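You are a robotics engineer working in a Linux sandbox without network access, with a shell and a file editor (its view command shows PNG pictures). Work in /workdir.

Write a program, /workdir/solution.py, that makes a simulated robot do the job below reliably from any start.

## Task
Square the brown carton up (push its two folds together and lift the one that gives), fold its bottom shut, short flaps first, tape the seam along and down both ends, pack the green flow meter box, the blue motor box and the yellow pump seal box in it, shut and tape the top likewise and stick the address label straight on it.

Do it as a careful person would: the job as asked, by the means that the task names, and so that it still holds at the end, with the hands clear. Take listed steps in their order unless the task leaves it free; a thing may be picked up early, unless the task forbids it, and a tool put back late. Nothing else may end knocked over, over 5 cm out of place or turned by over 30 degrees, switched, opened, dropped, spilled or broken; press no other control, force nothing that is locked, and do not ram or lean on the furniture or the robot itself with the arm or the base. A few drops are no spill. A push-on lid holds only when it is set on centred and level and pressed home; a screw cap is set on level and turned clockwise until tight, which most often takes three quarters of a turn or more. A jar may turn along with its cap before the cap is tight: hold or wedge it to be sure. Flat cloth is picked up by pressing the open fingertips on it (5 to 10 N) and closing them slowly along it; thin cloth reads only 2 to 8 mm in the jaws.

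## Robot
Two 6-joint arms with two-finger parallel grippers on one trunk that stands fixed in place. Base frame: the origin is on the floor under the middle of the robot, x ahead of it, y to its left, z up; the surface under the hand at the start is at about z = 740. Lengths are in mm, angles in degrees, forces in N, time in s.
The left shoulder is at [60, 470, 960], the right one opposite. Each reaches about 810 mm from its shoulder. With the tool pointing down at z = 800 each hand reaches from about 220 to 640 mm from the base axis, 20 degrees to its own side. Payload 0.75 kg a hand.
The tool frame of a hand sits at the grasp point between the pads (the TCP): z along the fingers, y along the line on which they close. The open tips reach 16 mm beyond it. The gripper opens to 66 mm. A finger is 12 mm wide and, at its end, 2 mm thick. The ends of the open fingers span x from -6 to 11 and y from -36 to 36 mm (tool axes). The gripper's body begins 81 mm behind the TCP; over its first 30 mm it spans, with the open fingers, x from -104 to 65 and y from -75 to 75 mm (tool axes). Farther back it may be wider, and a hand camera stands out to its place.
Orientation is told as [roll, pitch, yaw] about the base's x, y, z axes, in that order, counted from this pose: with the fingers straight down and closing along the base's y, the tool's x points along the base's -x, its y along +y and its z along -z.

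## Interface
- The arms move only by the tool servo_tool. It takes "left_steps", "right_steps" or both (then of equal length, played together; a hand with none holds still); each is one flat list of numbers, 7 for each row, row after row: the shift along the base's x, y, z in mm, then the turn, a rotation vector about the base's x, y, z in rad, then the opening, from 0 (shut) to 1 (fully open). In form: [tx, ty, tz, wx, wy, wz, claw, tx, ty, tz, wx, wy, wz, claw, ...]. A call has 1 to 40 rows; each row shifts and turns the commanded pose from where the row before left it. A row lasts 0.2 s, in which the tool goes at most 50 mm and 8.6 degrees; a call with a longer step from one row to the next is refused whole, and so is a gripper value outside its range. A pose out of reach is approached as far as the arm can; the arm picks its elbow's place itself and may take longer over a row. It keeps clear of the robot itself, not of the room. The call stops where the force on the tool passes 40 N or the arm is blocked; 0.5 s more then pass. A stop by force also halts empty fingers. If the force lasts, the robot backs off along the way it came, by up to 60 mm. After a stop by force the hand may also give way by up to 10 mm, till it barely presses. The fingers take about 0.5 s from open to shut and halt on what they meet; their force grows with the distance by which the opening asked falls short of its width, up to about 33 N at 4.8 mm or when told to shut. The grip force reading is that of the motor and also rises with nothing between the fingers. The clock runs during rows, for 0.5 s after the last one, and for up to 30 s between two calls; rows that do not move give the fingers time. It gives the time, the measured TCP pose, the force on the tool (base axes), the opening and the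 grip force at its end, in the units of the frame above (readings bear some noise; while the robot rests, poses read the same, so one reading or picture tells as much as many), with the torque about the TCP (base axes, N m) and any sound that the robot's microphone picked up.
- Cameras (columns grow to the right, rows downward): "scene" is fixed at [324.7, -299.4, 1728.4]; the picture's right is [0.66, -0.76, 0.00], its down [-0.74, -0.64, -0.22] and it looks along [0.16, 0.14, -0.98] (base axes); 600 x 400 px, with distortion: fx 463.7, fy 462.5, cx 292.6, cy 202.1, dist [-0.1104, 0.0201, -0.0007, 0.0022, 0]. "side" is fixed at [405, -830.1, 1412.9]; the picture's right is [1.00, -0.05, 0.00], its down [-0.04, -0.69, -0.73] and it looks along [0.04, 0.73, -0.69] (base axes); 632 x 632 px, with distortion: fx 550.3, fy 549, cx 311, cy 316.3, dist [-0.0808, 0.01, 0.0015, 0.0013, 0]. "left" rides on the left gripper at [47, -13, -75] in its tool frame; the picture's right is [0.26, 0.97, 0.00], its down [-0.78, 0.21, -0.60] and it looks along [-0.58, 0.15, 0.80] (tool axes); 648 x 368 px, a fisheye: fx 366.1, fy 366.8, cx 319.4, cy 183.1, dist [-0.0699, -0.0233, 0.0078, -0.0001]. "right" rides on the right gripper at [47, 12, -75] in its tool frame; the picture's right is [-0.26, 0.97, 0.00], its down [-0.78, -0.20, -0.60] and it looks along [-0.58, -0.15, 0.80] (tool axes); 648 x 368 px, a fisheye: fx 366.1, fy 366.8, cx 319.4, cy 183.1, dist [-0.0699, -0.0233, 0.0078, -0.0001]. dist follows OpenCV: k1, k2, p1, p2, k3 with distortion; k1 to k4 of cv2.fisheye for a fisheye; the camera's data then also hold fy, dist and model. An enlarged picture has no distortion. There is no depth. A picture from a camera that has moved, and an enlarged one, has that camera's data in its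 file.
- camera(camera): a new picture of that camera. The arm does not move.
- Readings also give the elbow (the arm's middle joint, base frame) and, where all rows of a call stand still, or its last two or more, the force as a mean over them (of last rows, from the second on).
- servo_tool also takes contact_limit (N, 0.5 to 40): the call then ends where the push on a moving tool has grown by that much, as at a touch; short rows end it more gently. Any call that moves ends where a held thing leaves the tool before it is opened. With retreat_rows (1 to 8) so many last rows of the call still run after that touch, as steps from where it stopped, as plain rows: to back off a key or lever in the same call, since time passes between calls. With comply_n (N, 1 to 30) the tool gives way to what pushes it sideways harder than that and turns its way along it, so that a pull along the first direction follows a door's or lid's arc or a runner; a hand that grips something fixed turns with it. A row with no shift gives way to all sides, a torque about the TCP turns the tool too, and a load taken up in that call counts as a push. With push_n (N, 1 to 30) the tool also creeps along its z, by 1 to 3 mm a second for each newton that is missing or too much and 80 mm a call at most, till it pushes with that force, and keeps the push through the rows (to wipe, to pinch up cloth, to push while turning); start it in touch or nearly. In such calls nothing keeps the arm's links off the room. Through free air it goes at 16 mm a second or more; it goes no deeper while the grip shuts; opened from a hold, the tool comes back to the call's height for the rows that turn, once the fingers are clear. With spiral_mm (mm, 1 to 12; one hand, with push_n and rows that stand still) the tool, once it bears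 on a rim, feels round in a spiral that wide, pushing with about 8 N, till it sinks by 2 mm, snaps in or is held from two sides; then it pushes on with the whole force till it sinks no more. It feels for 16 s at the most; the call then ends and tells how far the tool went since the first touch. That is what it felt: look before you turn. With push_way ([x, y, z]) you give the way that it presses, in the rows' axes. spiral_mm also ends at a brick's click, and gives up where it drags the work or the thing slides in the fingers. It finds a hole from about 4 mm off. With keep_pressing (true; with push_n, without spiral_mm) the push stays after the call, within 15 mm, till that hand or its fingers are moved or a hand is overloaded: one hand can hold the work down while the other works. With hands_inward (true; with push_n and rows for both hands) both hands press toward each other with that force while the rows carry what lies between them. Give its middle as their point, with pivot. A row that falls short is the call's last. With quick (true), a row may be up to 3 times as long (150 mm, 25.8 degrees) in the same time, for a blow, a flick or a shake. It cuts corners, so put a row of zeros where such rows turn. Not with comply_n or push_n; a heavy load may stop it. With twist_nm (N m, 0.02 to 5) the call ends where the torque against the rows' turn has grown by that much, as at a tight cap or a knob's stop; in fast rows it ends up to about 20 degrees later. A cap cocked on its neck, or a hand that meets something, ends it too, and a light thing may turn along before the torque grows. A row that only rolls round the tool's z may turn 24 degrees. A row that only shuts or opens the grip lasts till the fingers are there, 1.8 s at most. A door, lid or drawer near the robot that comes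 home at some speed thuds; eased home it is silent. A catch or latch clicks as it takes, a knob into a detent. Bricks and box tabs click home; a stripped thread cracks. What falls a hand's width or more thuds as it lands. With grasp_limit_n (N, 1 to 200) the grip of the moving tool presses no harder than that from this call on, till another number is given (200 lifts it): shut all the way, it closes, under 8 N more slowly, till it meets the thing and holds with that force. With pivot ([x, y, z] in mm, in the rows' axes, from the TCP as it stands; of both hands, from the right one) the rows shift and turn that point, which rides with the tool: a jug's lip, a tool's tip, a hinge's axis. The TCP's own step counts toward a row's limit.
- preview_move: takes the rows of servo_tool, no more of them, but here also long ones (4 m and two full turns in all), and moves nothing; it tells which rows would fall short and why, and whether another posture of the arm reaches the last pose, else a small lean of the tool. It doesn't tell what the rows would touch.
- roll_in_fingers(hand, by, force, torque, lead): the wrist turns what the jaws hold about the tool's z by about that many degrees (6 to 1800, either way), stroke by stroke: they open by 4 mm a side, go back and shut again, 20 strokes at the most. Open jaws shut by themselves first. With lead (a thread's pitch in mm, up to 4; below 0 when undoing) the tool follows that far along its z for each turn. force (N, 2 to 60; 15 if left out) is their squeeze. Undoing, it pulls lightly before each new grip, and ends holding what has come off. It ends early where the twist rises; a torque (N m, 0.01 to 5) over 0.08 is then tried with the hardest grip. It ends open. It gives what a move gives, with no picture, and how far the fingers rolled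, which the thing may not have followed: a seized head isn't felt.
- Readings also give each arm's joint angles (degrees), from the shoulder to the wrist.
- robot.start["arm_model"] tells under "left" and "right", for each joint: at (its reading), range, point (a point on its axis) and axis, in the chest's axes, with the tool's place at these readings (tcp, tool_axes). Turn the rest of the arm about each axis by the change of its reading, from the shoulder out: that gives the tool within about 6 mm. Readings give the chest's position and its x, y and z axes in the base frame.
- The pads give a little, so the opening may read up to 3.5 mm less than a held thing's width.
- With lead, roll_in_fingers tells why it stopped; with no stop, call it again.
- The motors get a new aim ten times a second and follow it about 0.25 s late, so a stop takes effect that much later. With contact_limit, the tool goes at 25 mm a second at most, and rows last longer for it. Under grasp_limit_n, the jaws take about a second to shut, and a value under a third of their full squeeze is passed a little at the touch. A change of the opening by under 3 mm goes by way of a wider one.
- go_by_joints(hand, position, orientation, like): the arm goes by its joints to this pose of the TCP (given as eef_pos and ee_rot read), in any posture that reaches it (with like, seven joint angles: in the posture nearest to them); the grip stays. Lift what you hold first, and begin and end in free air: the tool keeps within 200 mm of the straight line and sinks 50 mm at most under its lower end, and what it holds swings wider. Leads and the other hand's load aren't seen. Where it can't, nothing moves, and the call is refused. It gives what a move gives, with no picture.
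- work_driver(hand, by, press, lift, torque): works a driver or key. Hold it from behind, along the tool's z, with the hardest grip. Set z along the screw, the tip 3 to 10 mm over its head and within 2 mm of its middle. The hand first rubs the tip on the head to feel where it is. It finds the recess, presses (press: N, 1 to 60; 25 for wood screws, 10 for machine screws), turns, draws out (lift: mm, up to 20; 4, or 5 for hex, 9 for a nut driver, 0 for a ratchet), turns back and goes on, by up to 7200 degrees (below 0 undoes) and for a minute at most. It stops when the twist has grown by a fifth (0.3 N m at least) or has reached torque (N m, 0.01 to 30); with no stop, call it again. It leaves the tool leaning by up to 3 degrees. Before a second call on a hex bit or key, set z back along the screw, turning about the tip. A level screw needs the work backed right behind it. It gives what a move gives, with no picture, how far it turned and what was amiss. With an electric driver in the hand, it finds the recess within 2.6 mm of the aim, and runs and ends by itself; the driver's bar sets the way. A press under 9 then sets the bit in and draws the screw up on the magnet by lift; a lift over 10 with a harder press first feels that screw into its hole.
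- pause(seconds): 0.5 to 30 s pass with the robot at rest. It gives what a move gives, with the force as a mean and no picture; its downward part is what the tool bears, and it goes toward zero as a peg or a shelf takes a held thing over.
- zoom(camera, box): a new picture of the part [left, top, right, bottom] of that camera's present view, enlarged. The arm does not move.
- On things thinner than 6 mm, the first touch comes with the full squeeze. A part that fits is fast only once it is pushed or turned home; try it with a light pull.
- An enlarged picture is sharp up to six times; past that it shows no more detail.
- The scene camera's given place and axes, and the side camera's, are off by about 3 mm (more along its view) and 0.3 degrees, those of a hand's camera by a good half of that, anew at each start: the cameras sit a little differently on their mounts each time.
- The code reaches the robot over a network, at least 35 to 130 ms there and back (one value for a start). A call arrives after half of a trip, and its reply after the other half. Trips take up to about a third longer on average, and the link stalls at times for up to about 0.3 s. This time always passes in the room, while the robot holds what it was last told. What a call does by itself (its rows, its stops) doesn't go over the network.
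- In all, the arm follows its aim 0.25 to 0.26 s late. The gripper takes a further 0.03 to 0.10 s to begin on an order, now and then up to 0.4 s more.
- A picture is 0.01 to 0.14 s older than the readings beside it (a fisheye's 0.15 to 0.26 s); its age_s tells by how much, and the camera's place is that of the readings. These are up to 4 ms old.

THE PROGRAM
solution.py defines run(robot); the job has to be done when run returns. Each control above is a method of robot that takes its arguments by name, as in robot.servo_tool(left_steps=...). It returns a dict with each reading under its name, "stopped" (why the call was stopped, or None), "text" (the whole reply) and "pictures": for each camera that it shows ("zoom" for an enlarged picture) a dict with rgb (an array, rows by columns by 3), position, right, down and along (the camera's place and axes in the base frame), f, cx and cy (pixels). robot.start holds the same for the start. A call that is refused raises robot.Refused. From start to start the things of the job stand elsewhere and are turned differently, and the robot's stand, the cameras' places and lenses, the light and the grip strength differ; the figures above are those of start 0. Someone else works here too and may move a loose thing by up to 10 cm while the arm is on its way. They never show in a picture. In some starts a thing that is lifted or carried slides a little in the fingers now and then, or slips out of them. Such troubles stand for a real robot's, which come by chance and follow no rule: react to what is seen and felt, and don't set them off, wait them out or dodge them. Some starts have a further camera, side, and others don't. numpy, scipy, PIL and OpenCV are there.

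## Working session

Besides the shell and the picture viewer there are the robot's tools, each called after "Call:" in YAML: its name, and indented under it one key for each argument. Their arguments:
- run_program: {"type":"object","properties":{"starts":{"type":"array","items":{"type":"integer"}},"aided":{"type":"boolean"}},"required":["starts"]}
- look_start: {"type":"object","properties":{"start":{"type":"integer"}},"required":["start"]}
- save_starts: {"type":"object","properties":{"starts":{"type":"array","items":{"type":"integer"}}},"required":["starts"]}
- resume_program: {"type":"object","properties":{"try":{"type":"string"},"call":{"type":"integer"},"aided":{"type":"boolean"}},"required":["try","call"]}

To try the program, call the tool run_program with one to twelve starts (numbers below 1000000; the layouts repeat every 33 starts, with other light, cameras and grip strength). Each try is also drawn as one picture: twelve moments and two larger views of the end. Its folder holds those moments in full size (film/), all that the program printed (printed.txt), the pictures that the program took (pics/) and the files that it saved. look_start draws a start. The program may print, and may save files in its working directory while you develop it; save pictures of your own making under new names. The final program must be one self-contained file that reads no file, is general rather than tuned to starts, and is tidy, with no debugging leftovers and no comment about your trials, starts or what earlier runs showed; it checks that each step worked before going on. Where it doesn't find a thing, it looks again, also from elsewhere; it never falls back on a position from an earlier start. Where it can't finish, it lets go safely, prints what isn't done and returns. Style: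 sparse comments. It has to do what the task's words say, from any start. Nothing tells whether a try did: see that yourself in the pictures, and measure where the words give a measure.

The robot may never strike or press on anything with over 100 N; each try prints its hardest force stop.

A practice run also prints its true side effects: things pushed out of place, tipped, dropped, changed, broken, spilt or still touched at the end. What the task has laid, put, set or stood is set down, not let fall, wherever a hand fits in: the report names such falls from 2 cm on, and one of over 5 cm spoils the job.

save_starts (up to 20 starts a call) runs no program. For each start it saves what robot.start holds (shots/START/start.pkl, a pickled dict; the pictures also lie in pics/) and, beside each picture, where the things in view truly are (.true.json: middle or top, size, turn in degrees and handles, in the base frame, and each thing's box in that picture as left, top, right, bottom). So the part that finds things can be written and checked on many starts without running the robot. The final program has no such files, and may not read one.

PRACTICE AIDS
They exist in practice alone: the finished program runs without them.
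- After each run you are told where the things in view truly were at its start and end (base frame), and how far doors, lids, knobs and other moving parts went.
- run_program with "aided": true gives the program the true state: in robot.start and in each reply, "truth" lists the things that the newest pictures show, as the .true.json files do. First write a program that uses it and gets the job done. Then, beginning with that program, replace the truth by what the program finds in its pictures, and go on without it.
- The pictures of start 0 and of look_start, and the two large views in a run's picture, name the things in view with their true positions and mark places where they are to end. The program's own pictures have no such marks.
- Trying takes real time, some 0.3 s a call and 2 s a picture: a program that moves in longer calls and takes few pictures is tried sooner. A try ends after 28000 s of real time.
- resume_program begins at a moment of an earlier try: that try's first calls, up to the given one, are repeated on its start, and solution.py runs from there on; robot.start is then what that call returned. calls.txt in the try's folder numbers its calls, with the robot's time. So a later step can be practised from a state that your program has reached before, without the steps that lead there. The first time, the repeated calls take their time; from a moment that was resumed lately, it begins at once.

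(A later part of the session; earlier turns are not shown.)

```bash
cd /workdir; cat src/f_boxes.py
```

```text
# ---------------------------------------------------------------- the small boxes

SLOTS = {"green": (48, 41), "blue": (-34, 41), "yellow": (38, -41)}     # in the carton, along and across its seam
FLOOR = 4 - SHORT_HINGE
SHARED = Block(Pose((300, 20, TABLE)), (190, 420, 200))                 # where both hands reach
Carry = namedtuple("Carry", "arm grasp place opening")


def grasps(size):
    """Tool poses, in a box's own frame, that hold it by two sides near its top."""
    for yaw, (along, across) in zip((0, 90, 180, 270), (size[:2], size[1::-1]) * 2):
        for pitch, back in itertools.product((6, 14, 22, 30, 38, 46), np.arange(0, along / 2 - 15, 13)):
            if across < JAW - 10:
                yield tips(vec(-back * cos(yaw), -back * sin(yaw), size[2] / 2 - 17), down(yaw, pitch)).pose


def pitch_of(grasp):
    return float(np.degrees(np.arccos(-grasp.w[2])))


def girth(box, grasp):
    return float(np.abs(grasp.v) @ box.size)


def alike(box, other, within):
    turned = abs(wrap(box.pose.yaw - other.pose.yaw))
    return (box.size == other.size).all() and norm(box.pose.p - other.pose.p) < within and turned < 10


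class Packer(Eyes):
    @property
    def upright(self):
        return self.carton.p[2] < TABLE + 2 * LONG_HINGE

    def masked(self, views):
        """The views, with what the standing carton covers left out."""
        quads = [] if self.carton is None else self.carton.world(carton(0, self.flaps, [None if self.upright else 0] * 4))
        for view, quad in itertools.product(views, quads):
            if np.cross(quad[3] - quad[0], quad[1] - quad[0]) @ (view.pose.p - quad[0]) > 0 or quad[2, 2] < TABLE + 3:
                view.hide(quad)
        return views

    def see_box(self, colour, views):
        near = self.things.pop(colour, None)
        where = near.pose.p if near else vec(420, 100, TABLE)

        def finder(some):
            return find_box(self.masked(some), colour, self.stances[colour], near)

        try:
            near = finder(views) or self.search(finder, where, "the %s box" % colour)
        except Trouble:
            self.stances[colour] = stances(colour)
            raise
        finally:
            self.things.update({colour: near} if near else {})
        return near

    def options(self, arm, colour, box=None, blocks=None):
        """The grasps that the hand has room for, on its way down too, each with its merit."""
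        box, blocks = box or self.things[colour], blocks or self.obstacles(colour)
        if "label" in self.things and self.things["label"].gap(box.points() + Z * 30) < -3:
            return []
        hand, above, found = arm.cloud(JAW), vec(60, 85, 110)[:, None, None] * Z, []
        for grasp in grasps(box.size):
            pose = box.pose @ grasp
            gap = min(self.fits(arm, pose + Z * up, blocks) for up in (0, 35))
            if gap > self.leeway[colour]:
                found.append((min(gap, clearance(pose.world(hand) + above, blocks) - 4), grasp))
        return [(min(gap, 12) - abs(pitch_of(grasp) - 20) / 8 - norm(grasp(0, 0, TIP)[:2]) / 12, grasp)
                for gap, grasp in found if gap > self.leeway[colour]]

    def gettable(self, colour, box, *without):
        """Whether the left hand gets at the box there once the carton stands."""
        blocks = self.obstacles(colour, *without) + [self.work_block()]
        return any(merit > 2 for merit, _ in self.options(self.left, colour, box, blocks))

    def pressing(self, arm, points, width, name):
        """Aims that keep the fingertips on a thing as they go through these points, as far as the hand gets."""
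        best = []
        for tilt, swing in ((8, 0), (16, 0), (24, 0), (32, 0), (32, 25), (42, 30), (42, -30), (42, 0), (52, 35), (52, -35)):
            aims = []
            for point in points:
                aim = tips(point, down(heading(point - arm.shoulder) + swing * arm.side, tilt), width)
                if min(self.fits(arm, aim.pose + Z * up, self.obstacles(name), width) for up in (0, 40)) < 5:
                    break
                aims.append(aim)
            best = max(best, aims, key=len)
        return best

    def slide(self, ways, force):
        """Presses the fingertips on a thing and takes it along their ways."""
        def aims(i, up=0, press=0):
            return {hand: Aim(way[i].pose + Z * up, way[i].width, -Z * press) for hand, way in ways.items()}

        self.glide(**aims(0, 15), within=3)
        self.move(**series([aims(0), aims(0, 0, force)]), speed=60)
        pulls = {hand: [Aim(b.pose, b.width, force * (0.4 * shift / max(norm(shift), 3) - Z))
                        for a, b in zip(way, way[1:]) for shift in [b.pose.p - a.pose.p]] for hand, way in ways.items()}
        self.move(**pulls, speed=60, rate=20)
        self.move(**aims(-1, 0, force * 0.8))
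        self.glide(**series([aims(-1, 3), aims(-1, 50)]))

    def pull(self, colour):
        """Slides a box that no hand can grip to where one can. False if there is no such way."""
        box, blocks = self.things[colour], self.obstacles(colour)
        need = min(8, clearance(box.points(), blocks) - 1)
        for length, way in itertools.product((60, 90, 120, 40), (180, 160, 200, 140, 220, 120, 240, 90, 270)):
            path = [Block(box.pose + turn(Z, way) @ X * d, box.size) for d in np.linspace(0, length, 5)]
            if min(clearance(b.points(), blocks) for b in path) < need or path[-1].pose.p[0] < EDGE + 50:
                continue
            if all(any(self.options(arm, colour, b) for arm in self.both) for b in path[-2:]):
                for arm in self.both:
                    aims = self.pressing(arm, [b.pose(0, 0, b.size[2] / 2 + 3) for b in path], 0, colour)
                    if len(aims) == len(path):
                        self.send(arm, Aim(aims[0].pose + Z * 40, 0))
                        if norm(self.see_box(colour, self.look()).pose.p - box.pose.p) < 15:
                            self.slide({arm.hand: aims}, 5)
                            self.things[colour] = path[-1]
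                        self.rest(arm)
                        return True
        return False

    def plan_parking(self, colour, zones, for_right=False):
        """A move that takes the box out of the zones; the next one to be packed, to where the right hand gets at it."""
        box, blocks = self.things[colour], self.obstacles(colour)
        ways = sorted(((score, arm, grasp) for arm in self.both for score, grasp in self.options(arm, colour)),
                      key=lambda way: -way[0])
        handy = [grasp for grasp in grasps(box.size) if 20 < pitch_of(grasp) < 32 and norm(grasp(0, 0, TIP)[:2]) < 1]
        later = blocks + [self.work_block()]
        first = for_right or self.carton is None and colour == next(iter(SLOTS))
        spots = []
        for x, y in itertools.product(np.arange(EDGE + 30, 590, 18), np.arange(-100, 335, 18)):
            for twist in (0, -20, 20):
                place = level(x, y, box.pose.p[2], heading(vec(x, y, 0) - self.right.shoulder) + twist)
                points = Block(place, box.size).points()
                gap = clearance(points, blocks[2:])
                if gap > 14 and (for_right or norm(place.p - box.pose.p) > 25):
                    cost = norm(place.p - box.pose.p) + abs(twist) + 4000 * (clearance(points, zones) < 0)
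                    cost += 0 if for_right else 40 * max(0, 28 - gap)
                    if first:
                        cost += 3 * max(0, EDGE + 66 - x)
                        room = max(self.fits(self.right, place @ grasp, later) for grasp in handy)
                        cost += 1000 if room < 12 else 8 * max(0, 25 - room)
                    spots.append((cost + 500 * (not first and SHARED.gap(points) < 0), place))
        for cost, spot in sorted(spots, key=lambda s: s[0]):
            if for_right and cost >= 1000:
                break
            for (_, arm, grasp), twist in itertools.product(ways, (0, 180, 90, 270) if box.size[0] < JAW else (0, 180)):
                place = spot @ level(0, 0, 0, twist)
                if min(self.fits(arm, place @ grasp + Z * up, blocks) for up in (0, 50)) > 8:
                    parked = Block(place, box.size)
                    if (for_right or self.gettable(colour, parked) if cost < 4000 else arm is self.right
                            and any(merit > 5 for merit, _ in self.options(self.left, colour, parked))):
                        return Carry(arm, grasp, place, JAW)
                    break
        return None

    def free_slot(self, colour):
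        """The box's own place in the carton, or the freest one if another box has come to lie there."""
        others = [self.things[c] for c in BOXES if c != colour and self.packed(c)]

        def room(slot):
            there = Block(self.carton @ Pose((*slot, FLOOR + 20)), self.things[colour].size)
            return min([0] + [other.gap(there.points()) + 6 for other in others])

        u, v = SLOTS[colour]
        return max([(u * a * k, v * b) for k in (1, 1.25) for a in (1, -1) for b in (1, -1)], key=room)

    def plan_packing(self, colour):
        box, (u, v) = self.things[colour], self.free_slot(colour)
        blocks = self.obstacles(colour, "carton")[2:] + panels(self.carton, self.flaps)
        best = (-1e3, None)
        for score, grasp in self.options(self.right, colour):
            opening, facing = girth(box, grasp) + 9, heading(grasp.w * np.sign(u))
            for du, dv, roll, lean in itertools.product((-6, 0, 6), (-5, 0, 5), (14, 20), (22, 26, 30)):
                dip = (pitch_of(grasp) - lean) * np.sign(u)
                if abs(dip) > 13:
                    continue
                R = turn(X, roll * np.sign(v)) @ turn(Y, dip) @ turn(Z, -facing)
                place = self.carton @ Pose((u + du, v + dv, FLOOR + np.abs(R[2]) @ box.size / 2), R)
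                gap = min(self.fits(self.right, place @ grasp + Z * up, blocks, opening) for up in (0, 30))
                gap = min(gap, clearance(Block(place, box.size).points(), blocks), 9)
                merit = gap + score / 3 - abs(dip) / 6 + dv * np.sign(v) / 4
                if gap > -4 and merit > best[0]:
                    best = (merit, Carry(self.right, grasp, place, opening))
        return best[1]

    def second_look(self, colour, arm):
        """The box as the hand sees it from above, or None if it has moved. A view that misled once is overruled."""
        box, views = self.things[colour], self.look(arm)
        now = self.see_box(colour, views)
        sizes = sorted(self.stances[colour], key=lambda size: size != tuple(now.size))
        close, found = fit_box(views[-1:], colour, [(*now.pose.p[:2], now.pose.yaw)], sizes)
        if found.share > (0.7 if alike(close, now, 7) else 0.88) and found.length > 90:
            now = self.things[colour] = close
            self.stances[colour] = [tuple(close.size)]
        if alike(now, box, 14):
            return now
        if self.doubted and alike(self.doubted, box, 5) and tuple(box.size) in self.stances[colour]:
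            self.things[colour], self.doubted = box, None
            return box
        self.doubted = box
        return None

    def pick(self, colour, arm, grasp):
        """Takes the box up. False if it was not where it had been seen, or did not come."""
        pose = self.things[colour].pose @ grasp
        back = -unit(pose.w * (1, 1, 0)) * (40 + 1.5 * pitch_of(grasp))
        hovers = [pose + Z * up + back * k for up in (65, 100, 150) for k in (1, 0.5, 0)]
        hover = max(hovers, key=lambda p: min(self.fits(arm, p, self.obstacles()), 18))
        self.send(arm, Aim(hover, JAW))
        box = self.second_look(colour, arm)
        if not box:
            return False
        pose = box.pose @ grasp
        self.fly(arm, [Aim(Pose((*pose.p[:2], hover.p[2]), pose.R)), Aim(pose + Z * 30)], within=2.5)
        self.go(arm, Aim(pose), speed=70)
        width = self.grip(arm, 0) + 1.5
        if abs(width - girth(box, grasp)) > 5:
            self.stances[colour] = [size for size in stances(colour) if size != tuple(box.size)
                                    and np.abs(vec(*size[:2]) - width).min() < 4] or stances(colour)
            self.grip(arm, JAW)
            self.fly(arm, Aim(pose + Z * 60))
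            return False
        self.origin = self.things.pop(colour).pose
        arm.take_up(grasp.local(Block(Pose(NONE), box.size).points()))
        self.held[arm] = colour, Block(grasp.inverse(), box.size)
        self.fly(arm, Aim(pose + Z * 35), speed=80)
        return True

    def put(self, arm, place, opening, height=35):
        colour, box = self.held[arm]
        pose = place @ box.pose.inverse()
        self.send(arm, Aim(pose + Z * height))
        self.fly(arm, Aim(pose + Z * min(height, 70)), within=2.5)
        self.go(arm, [Aim(pose + Z * 10), Aim(pose, None, -Z * 2)], speed=70)
        self.release(arm, opening)
        if height > 50:
            self.stances[colour] = stances(colour)
        self.things[colour] = Block(level(*place.p[:2], box.size[2] / 2 + TABLE + 7 * (height > 50), place.yaw), box.size)
        self.fly(arm, [Aim(pose + Z * 30), Aim(pose + Z * max(height - 20, 60))], speed=100)

    def release(self, arm, opening):
        self.grip(arm, opening)
        self.held.pop(arm, None)
        arm.take_up()

    def lose(self, arm, opening):
        """Notes that what the hand held now lies somewhere under it."""
        name, load = self.held[arm]
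        if name in BOXES:
            self.stances[name] = stances(name)
            self.things[name] = Block(level(*arm.pose.p[:2], TABLE + load.size[2] / 2, 0), load.size)
        self.release(arm, opening)

    def carry(self, colour, plan, height=35):
        arm, self.last_carried = plan.arm, colour
        try:
            if self.pick(colour, arm, plan.grasp):
                self.put(arm, plan.place, plan.opening, height)
        except Slipped:
            self.lose(arm, plan.opening)
            self.fly(arm, Aim(arm.lean(Pose((*arm.pose.p[:2], max(arm.pose.p[2], TABLE + height + 60)), arm.pose.R))))
        except Trouble:
            self.leeway[colour] = min(self.leeway[colour] + 4, 6)
            raise
        self.rest(arm)

    def first_parking(self, zones, but=None):
        colours = [c for c in BOXES if c != but and not self.packed(c) and (
            clearance(self.things[c].points(), zones) < -6
            or self.carton is None and not self.gettable(c, self.things[c], "carton", *BOXES))]
        plans = [(colour, plan) for colour in colours for plan in [self.plan_parking(colour, zones)] if plan]
        return colours, min(plans, key=lambda p: p[1].arm is self.right, default=None)

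    def clear_space(self, zones):
        for _ in range(12):
            views = self.look()
            for colour in BOXES:
                self.see_box(colour, views)
            in_the_way, move = self.first_parking(zones)
            if not in_the_way:
                return
            stuck = [c for c in in_the_way if not any(self.options(arm, c) for arm in self.both)]
            if not move and any(map(self.pull, stuck)):
                continue
            move = move or self.first_parking(zones + [SHARED])[1]
            if not move:
                break
            self.carry(*move)
        if min(clearance(self.things[colour].points(), zones) for colour in BOXES) < -20:
            raise Trouble("the boxes stay in the way")

    def packed(self, colour):
        if self.carton is None:
            return False
        inside = np.abs(self.carton.local(self.things[colour].pose.p))
        return inside[0] < LONG and inside[1] < SHORT

    def packing_move(self, colour):
        """What to carry next, and how, to get this box into the carton; None if there is no way."""
        zones = [self.work_block()]
        plan = self.plan_packing(colour)
        if plan:
            return colour, plan, 190
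        plan = self.plan_parking(colour, zones, for_right=True)
        if plan and norm((plan.place.p - self.things[colour].pose.p)[:2]) + abs(wrap(
                plan.place.yaw - self.things[colour].pose.yaw, 180)) > 12:
            return colour, plan
        hemmed = [] if self.options(self.left, colour) else [Block(self.things[colour].pose, (220, 220, 100))]
        return self.first_parking(zones + [SHARED] + hemmed, colour)[1]

    def pack(self):
        """The boxes in their order, unless a later one has to go first to make room."""
        order = list(SLOTS)
        for _ in range(18):
            views = self.look()
            for colour in BOXES:
                if not self.packed(colour) or colour == self.last_carried:
                    self.see_box(colour, views)
            order = [colour for colour in dict.fromkeys(order + list(SLOTS)) if not self.packed(colour)]
            if not order:
                return
            move = self.packing_move(order[0])
            if move:
                self.carry(*move)
            elif self.options(self.left, order[0]) or not self.pull(order[0]):
                order = order[1:] + order[:1]
        raise Trouble("the boxes do not get into the carton")
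```

```bash
cd /workdir; cat src/e_eyes.py; cat src/d_things.py
```

```text
# ---------------------------------------------------------------- looking and finding the way

class Eyes(Arms):
    def __init__(self, robot):
        super().__init__(robot)
        self.mounts = {name: np.zeros(6) for name in robot.start["pictures"]}
        self.greys = {}
        self.things, self.held = {}, {}

    def placed(self, view, mount, error=None):
        if view.name not in HANDS:
            return view.told @ nudge(mount)
        arm = getattr(self, view.name)
        return arm.fk(view.q + arm.bias(view.levers, error)) @ view.lens @ nudge(mount)

    def view(self, name):
        view = View(name, self.robot.camera(camera=name)["pictures"][name], self.greys.get(name))
        for arm in self.both:
            if arm.hand == name:
                view.q, view.levers, view.lens = arm.q, arm.levers(arm.q), arm.fk(arm.q).inverse() @ view.told
        view.pose = self.placed(view, self.mounts[name])
        for arm in self.both:
            tool, joints, _ = arm.chain(arm.actual)
            for part in fingers(arm.width) + BODY * (name != arm.hand):
                view.hide(tool.world(part))
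            for ends in (joints[1:3], joints[2:4]) * (name != arm.hand):
                view.hide(np.vstack([cuboid((66, 66, 66), end).reshape(-1, 3) for end in ends]))
        return view

    def look(self, *arms):
        return [self.view(name) for name in [*sorted(set(self.mounts) - set(HANDS)), *(arm.hand for arm in arms)]]

    @staticmethod
    def steepest(views):
        return [max(views, key=lambda view: unit(view.pose.p - (430, -200, TABLE))[2])]

    def obstacles(self, *without):
        return [PLATFORM, BACK] + [block for name, block in self.things.items() if name not in without]

    def room(self, arm, route, blocks):
        """The least gap that the hand keeps on its way through these joint angles."""
        cloud, gap = arm.cloud(), 1e3
        for q0, q1 in zip(route, route[1:]):
            for q in np.linspace(q0, q1, int(np.abs(q1 - q0).max() / 4) + 2)[1:]:
                gap = min(gap, clearance(arm.fk(q).world(cloud), blocks))
        return gap

    @staticmethod
    def fits(arm, pose, blocks, width=JAW, bend=1):
        """The gap that the hand has at this pose; far below zero where the arm does not reach."""
        q = arm.ik(pose, bend)
        if q is None or arm.stretch(pose) > REACH - 8 or abs(q[4]) < 15 or arm.slack(q) < 3:
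            return -1e3
        return clearance(pose.world(arm.cloud(width)), blocks)

    def route(self, arm, goal, *without):
        """Joint angles that lead to the goal, over the things and clear of the other hand."""
        start, other = arm.joints, self.right if arm is self.left else self.left
        blocks = self.obstacles(*without) + [TABLE_TOP, Block(other.pose @ Pose((-28, 0, -110)), (190, 160, 250))]
        need = min(20, *(clearance(arm.fk(q).world(arm.cloud()), blocks) - 4 for q in (start, goal)))
        ups = [[arm.ik(arm.lean(arm.fk(q) + Z * up), np.sign(q[4])) for up in (70, 130, 185, 240)] for q in (start, goal)]
        routes = [[]] + [[q] for pair in zip(*ups) for q in pair] + [list(pair) for pair in zip(*ups)]
        routes += [[a, REST * (1, 1, 1, 1, np.sign(goal[4]), 1), b] for a, b in zip(*ups)]
        best = None
        for via in (r for r in routes if all(q is not None for q in r)):
            gap = self.room(arm, [start] + via + [goal], blocks)
            if gap >= need:
                return via + [goal]
            best = max(best or (gap, via), (gap, via), key=lambda r: r[0])
        if best[0] < min(need, 0):
            raise Trouble("the %s hand has no free way to %s" % (arm.hand, arm.fk(goal).p.round()))
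        return best[1] + [goal]

    def travel(self, left=None, right=None, without=(), **options):
        routes = {}
        for arm, aim in zip(self.both, (left, right)):
            if aim:
                goal = arm.ik(arm.lean(aim.pose, REACH), np.sign(arm.joints[4]))
                if goal is None:
                    raise Trouble("the %s hand cannot reach %s" % (arm.hand, aim.pose.p.round()))
                routes[arm] = self.route(arm, goal, *without)
                arm.opening = arm.opening if aim.width is None else aim.width
        self.sweep(routes, **options)

    def send(self, arm, aim, *without, **options):
        self.travel(**{arm.hand: aim}, without=without, **options)

    def rest(self, *arms):
        routes = {arm: self.route(arm, REST) for arm in arms or self.both if np.abs(arm.joints - REST).max() > 4}
        if routes:
            self.sweep(routes)

    def outlooks(self, arm, target, count):
        """Postures on the arm's own side, as unlike as can be, in which its camera faces the target."""
        found = []
        for x, y, z, roll in itertools.product((230, 330, 430, 530), (100, 220, 340), (980, 1070, 1160),
                                               (-70, -35, 0, 35, 70)):
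            eye = vec(x, -70 - arm.side * y, z)
            along = unit(target - eye)
            pose = Pose(eye, turn(along, roll) @ axes(along, -Z)) @ arm.lens.inverse()
            q, cloud = arm.ik(pose), pose.world(arm.cloud())
            if q is None or q[4] < 20 or np.abs(q[3::2]).max() > 115 or q[1] < -30 or norm(target - eye) > 560:
                continue
            own_side = (-arm.side * (cloud[:, 1] + 70)).min() > 25
            if own_side and cloud[:, 2].min() > self.skyline() + 50 and cloud[:, 0].max() < 640:
                found.append(q)
        chosen = [arm.joints]
        while len(chosen) <= min(count, len(found)):
            chosen.append(max(found, key=lambda q: min(norm((q - c) * (1.5, 1.5, 1.5, 1, 1, 0.5)) for c in chosen)))
        tour = chosen[:1]
        while len(tour) < len(chosen):
            tour.append(min((q for q in chosen if not any(q is t for t in tour)), key=lambda q: norm(q - tour[-1])))
        return tour[1:]

    def skyline(self):
        return max([TABLE + 95] + [block.pose.p[2] + block.size[2] / 2 for block in self.things.values()])

    def search(self, finder, where, what):
        """What the finder makes of the fixed cameras' pictures, else of the hands' from several places."""
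        views = self.look()
        found = finder(views)
        for arm in sorted(self.both, key=lambda a: norm(a.shoulder - where)) if found is None else ():
            if arm not in self.held:
                arm.opening = JAW       # shut fingers cover the middle of the picture
            for q in self.outlooks(arm, where, 3):
                self.sweep({arm: self.route(arm, q)})
                found = finder([self.view(arm.hand)] + views)
                if found is not None:
                    break
            self.rest(arm)
            if found is not None:
                return found
            views = self.look()
        found = finder(views) if found is None else found
        if found is None:
            raise Trouble("cannot find " + what)
        return found

    def calibrate(self, views, flat, boxes):
        """Finds the errors of the arms and of the cameras' mounts that make all views of the things agree."""
        spread = {name: [1.5] * 3 + [0.2] * 3 + [2, 1, 1, 3.5, 3, 3.5] + [2] * 4 if name in HANDS
                  else [3, 3, 6, 0.3, 0.3, 0.3] for name in self.mounts}
        ends = np.cumsum([4 + 3 * len(boxes)] + [len(s) for s in spread.values()])
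        part = {name: slice(a, b) for name, a, b in zip(spread, ends, ends[1:])}

        def model(x):
            return lying_model(x) + [box_model(colour, box.size, x[4 + 3 * i:])[0]
                                     for i, (colour, box) in enumerate(boxes.items())]

        def placed(x, view):
            return self.placed(view, *np.split(x[part[view.name]], [6]))

        guess = np.r_[flat, [n for box in boxes.values() for n in (*box.pose.p[:2], box.pose.yaw)]]
        found = fit(views, model, np.r_[guess, np.zeros(ends[-1] - ends[0])],
                    [10, 10, 2, 0.1] + [10, 10, 5] * len(boxes) + sum(spread.values(), []),
                    (60, 45, 34, 24, 16, 10, 6, 5, 4), placed)
        if found.share < 0.75:
            return False
        for name in self.mounts:
            self.mounts[name] = found.x[part[name]][:6]
            self.greys[name] = tuple(np.median([v.grey[i] for v in views if v.name == name], 0) for i in (0, 1))
        for arm in self.both:
            arm.error = found.x[part[arm.hand]][6:]
            arm.anchor()
        return found

# ---------------------------------------------------------------- the things

LONG, SHORT, CARD, FLAP = 105.0, 80.0, 3.5, 81.5     # half the inner length and width, thickness, flap length
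LONG_HINGE, SHORT_HINGE = 50.5, 47.2                 # above the middle of the walls
TOP, END = LONG_HINGE + CARD, LONG + CARD            # the outer faces
FLAT = 2.3                                           # the angle between the walls of the flat carton
BOXES = {"green": (95.0, 48.0, 38.0), "yellow": (75.0, 52.0, 28.0), "blue": (50.0, 50.0, 40.0)}
LABEL, FEEDER_TOP = (100.0, 76.0), TABLE + 75
ROLL, ROLLER, HANDLE, WHEEL = vec(36.5, 9.5, 0), vec(141.5, -50.5, 0), vec(-90.5, -17, 0), 12.0
PLATFORM = Block(Pose((-115, 0, 700)), (600, 1400, 270))
BACK = Block(Pose((665, 0, TABLE), turn(Y, 20)) @ Pose((50, 0, 140)), (100, 2000, 280))
EDGE = 285.0                                         # the table begins no farther away than this
TABLE_TOP = Block(Pose((700, 0, TABLE - 100)), (1000, 3000, 200))


def carton(shear=0, upper=(0, 0, 0, 0), lower=(0, 0, 0, 0)):
    """Outer faces about the middle of the walls. Flaps, inward from upright: +v, far, -v, near; None leaves one out."""
    side = vec(sin(shear), cos(shear), 0) * SHORT
    corners = [side - X * LONG, side + X * LONG, X * LONG - side, -X * LONG - side]
    quads = []
    for i, (a, b) in enumerate(zip(corners, corners[1:] + corners[:1])):
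        along = unit(b - a)
        out = np.cross(Z, along)
        hinge = SHORT_HINGE if i % 2 else LONG_HINGE
        quads.append(vec(a - Z * hinge, b - Z * hinge, b + Z * hinge, a + Z * hinge) + out * CARD)
        for up, angle in ((Z, upper[i]), (-Z, lower[i])):
            if angle is not None:
                flap, face = (up * cos(angle) - out * sin(angle)) * FLAP, out * cos(angle) + up * sin(angle)
                c, d = a + along * 2, b - along * 2
                quads.append(vec(c, d, d + flap, c + flap) + up * hinge + face * CARD)
    return np.array(quads)


def panels(pose, flaps, inward=False):
    """The walls and upper flaps as blocks, thickened away from the side on which the hand is."""
    blocks = []
    for quad in pose.world(carton(0, flaps, (None,) * 4)):
        along, up = quad[1] - quad[0], quad[3] - quad[0]
        R = axes(np.cross(along, up), up)
        blocks.append(Block(Pose(quad.mean(0) - R[:, 2] * (-20 if inward else 20 - CARD), R), (norm(along), norm(up), 40)))
    return blocks


def lying(base, angle):
    """The middle of a carton that lies on the wall whose middle is over base, its bottom flaps toward -v."""
    return base @ Pose((SHORT * cos(angle), 0, CARD + SHORT * sin(angle)), turn(X, 90))


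def disc(middle, radius, height):
    ring = vec(*[(cos(a), sin(a), 0) for a in range(0, 361, 20)]) * radius + middle
    up = Z * height / 2
    sides = [(a - up, b - up, b + up, a + up) for a, b in zip(ring, ring[1:])]
    return vec(*sides, *[(middle + s, *(ring[i:i + 3] + s)) for i in range(0, 18, 2) for s in (up, -up)])


WEB = vec([[84, 32, -25], [131, -56, -25], [131, -56, 25], [84, 32, 25]])
GUN = [(disc(ROLL + Z * 26, 36, 2), "red"), (cuboid((125, 24, 28), HANDLE), "red"),
       (np.vstack([disc(ROLL, 53, 50), disc(ROLLER, WHEEL, 50), WEB]), "tape")]

# the gun on its wrong face, its back or its roller; how far and over which edge it is tipped toward its right face
Lie = namedtuple("Lie", "pose tip edge")
FALLEN = [Lie(Pose((0, 0, -2), turn(Y, -4) @ turn(X, 180)), 80, -62),
          Lie(Pose((0, 0, 20), turn(Y, -21) @ turn(X, -90)), 60, -29),
          Lie(Pose((0, 0, 18), turn(Y, -6) @ turn(X, 90)), -60, 29)]
FLAT_GUN = Lie(Pose(NONE), 0, 0)


def gun_model(pose):
    return [(pose.world(quads), colour) for quads, colour in GUN]


def box_model(colour, size, x):
    return [(level(x[0], x[1], TABLE + size[2] / 2, x[2]).world(cuboid(size)), colour)]


def lying_model(x):
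    return [(lying(level(x[0], x[1], TABLE, x[2]), x[3]).world(carton(90 - x[3])), "brown")]


def label_model(x):
    return [(level(*x).world(cuboid((*LABEL, 0))[:1]), "white")]


def best_fit(views, model, guesses, spread, **options):
    return max((fit(views, model, guess, spread, **options) for guess in guesses), key=lambda f: f.share * f.length)


def each_and_all(views):
    return [views] + [[view] for view in sorted(views, key=lambda v: v.pose.w[2])] * (len(views) > 1)


def stances(colour):
    """A box's length, width and height on each of its faces, the largest face first."""
    a, b, c = BOXES[colour]
    return [(a, b, c), (a, c, b), (b, c, a)]


def fit_box(views, colour, guesses, sizes):
    """The box in whichever of these stances fits best, the first being the likeliest, and its fit."""
    fits = [(best_fit(views, lambda x: box_model(colour, size, x), guesses, (20, 20, 25)), size) for size in sizes]
    found, size = max(fits, key=lambda f: f[0].share + 0.2 * (f[1] == sizes[0]))
    return Block(level(*found.x[:2], TABLE + size[2] / 2, found.x[2]), size), found


def find_box(views, colour, sizes, near=None):
    """The box as a Block, or None."""
    for some in each_and_all(views) * bool(near and tuple(near.size) in sizes):
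        found = fit(some, lambda x: box_model(colour, near.size, x), (*near.pose.p[:2], near.pose.yaw), (20, 20, 20))
        if found.share > 0.7 and found.length > 90:
            return Block(level(*found.x[:2], near.pose.p[2], found.x[2]), near.size)
    for some in each_and_all(views):
        for _, middle, _, yaw in [p for p in blobs(some, colour, TABLE + 25, 7) if 500 < p[0] < 14000][:2]:
            box, found = fit_box(some, colour, [(*middle, yaw + d) for d in range(0, 180, 30)], sizes)
            if found.share > 0.55 and found.length > 90:
                return box
    return None


def find_flat(views):
    """x, y, yaw and wall angle of the flat carton, or None."""
    for some in each_and_all(views):
        patches = [p for narrow in (3, 25) for p in blobs(some, "brown", TABLE + 8, 3, narrow)[:1] if p[0] > 25000]
        for _, middle, _, yaw in patches:
            yaws = [wrap(yaw + d + 70, 180) - 70 for d in (0, -15, 15, 90)]
            guesses = [(middle[0] - 80 * cos(a), middle[1] - 80 * sin(a), a, FLAT) for a in yaws]
            found = best_fit(views, lying_model, guesses, (40, 40, 20, 0.5), spans=(50, 40, 30, 20, 12, 7, 4))
            if found.share > 0.55 and found.length > 450:
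                return found.x
    return None


def brown_places(views, z, yaw):
    """Guesses of x, y and yaw from the large brown patches in each picture."""
    return [(*middle, yaw + d) for view in views for area, middle, _, _ in blobs([view], "brown", z, 3)[:1]
            for d in (0, -25, 25, -55, 55, 90) if area > 15000]


def find_gun(views, near=None):
    """The pose of the lying tape gun, or None. With near, only there."""
    for some in each_and_all(views):
        guesses = [(*near.p[:2], near.yaw)] if near else [
            (*(middle - (turn(Z, a) @ ROLL)[:2]), a) for area, middle, sides, _ in blobs(some, "red", TABLE + 56, 3)[:3]
            if area > 1500 and sides[0] < 100 for a in range(-180, 180, 15)]
        if guesses:
            found = best_fit(some, lambda x: gun_model(level(x[0], x[1], TABLE + 29, x[2])), guesses, (20, 20, 15))
            pose = level(found.x[0], found.x[1], TABLE + 29, found.x[2])
            handle = seen(some, "red", pose.world(grid(np.arange(-140, -35, 10), [HANDLE[1]], 14)))
            if found.share > 0.45 and found.length > 200 and np.nansum(handle) > 2.5:
                return pose
    return None


def find_fallen_gun(views):
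    """Where the gun lies and in which of its other ways, or None."""
    for some in each_and_all(views):
        fits = []
        for lie in FALLEN:
            handle = lie.pose(*HANDLE)
            for area, middle, sides, yaw in blobs(some, "red", TABLE + 35 + handle[2], 3)[:4]:
                if area > 1200 and sides[0] > 70:
                    guesses = [(*(middle - (turn(Z, a) @ handle)[:2]), a) for a in (yaw, yaw + 180)]
                    fits.append((best_fit(some, lambda x: gun_model(level(*x[:2], TABLE + 29, x[2]) @ lie.pose)[1:],
                                          guesses, (25, 25, 15), spans=(40, 24, 16, 10, 6, 4, 4)), lie))
        found, lie = max(fits, key=lambda f: f[0].share * f[0].length, default=(Fit(None, 0, 0), None))
        if found.share > 0.45 and found.length > 250:
            return level(*found.x[:2], TABLE + 29, found.x[2]), lie
    return None


def find_label(views):
    """The label on its feeder, with u pointing into the feeder, or None."""
    for some in each_and_all(views):
        for _, middle, _, yaw in [p for p in blobs(some, "white", FEEDER_TOP, 9) if 4000 < p[0] < 10500][:3]:
            found = best_fit(some, label_model, [(*middle, FEEDER_TOP, yaw + d) for d in (0, 90)], (15, 15, 0.5, 15))
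            if found.share > 0.6 and found.length > 200:
                return level(*found.x[:3], wrap(found.x[3], 180))
    return None
```

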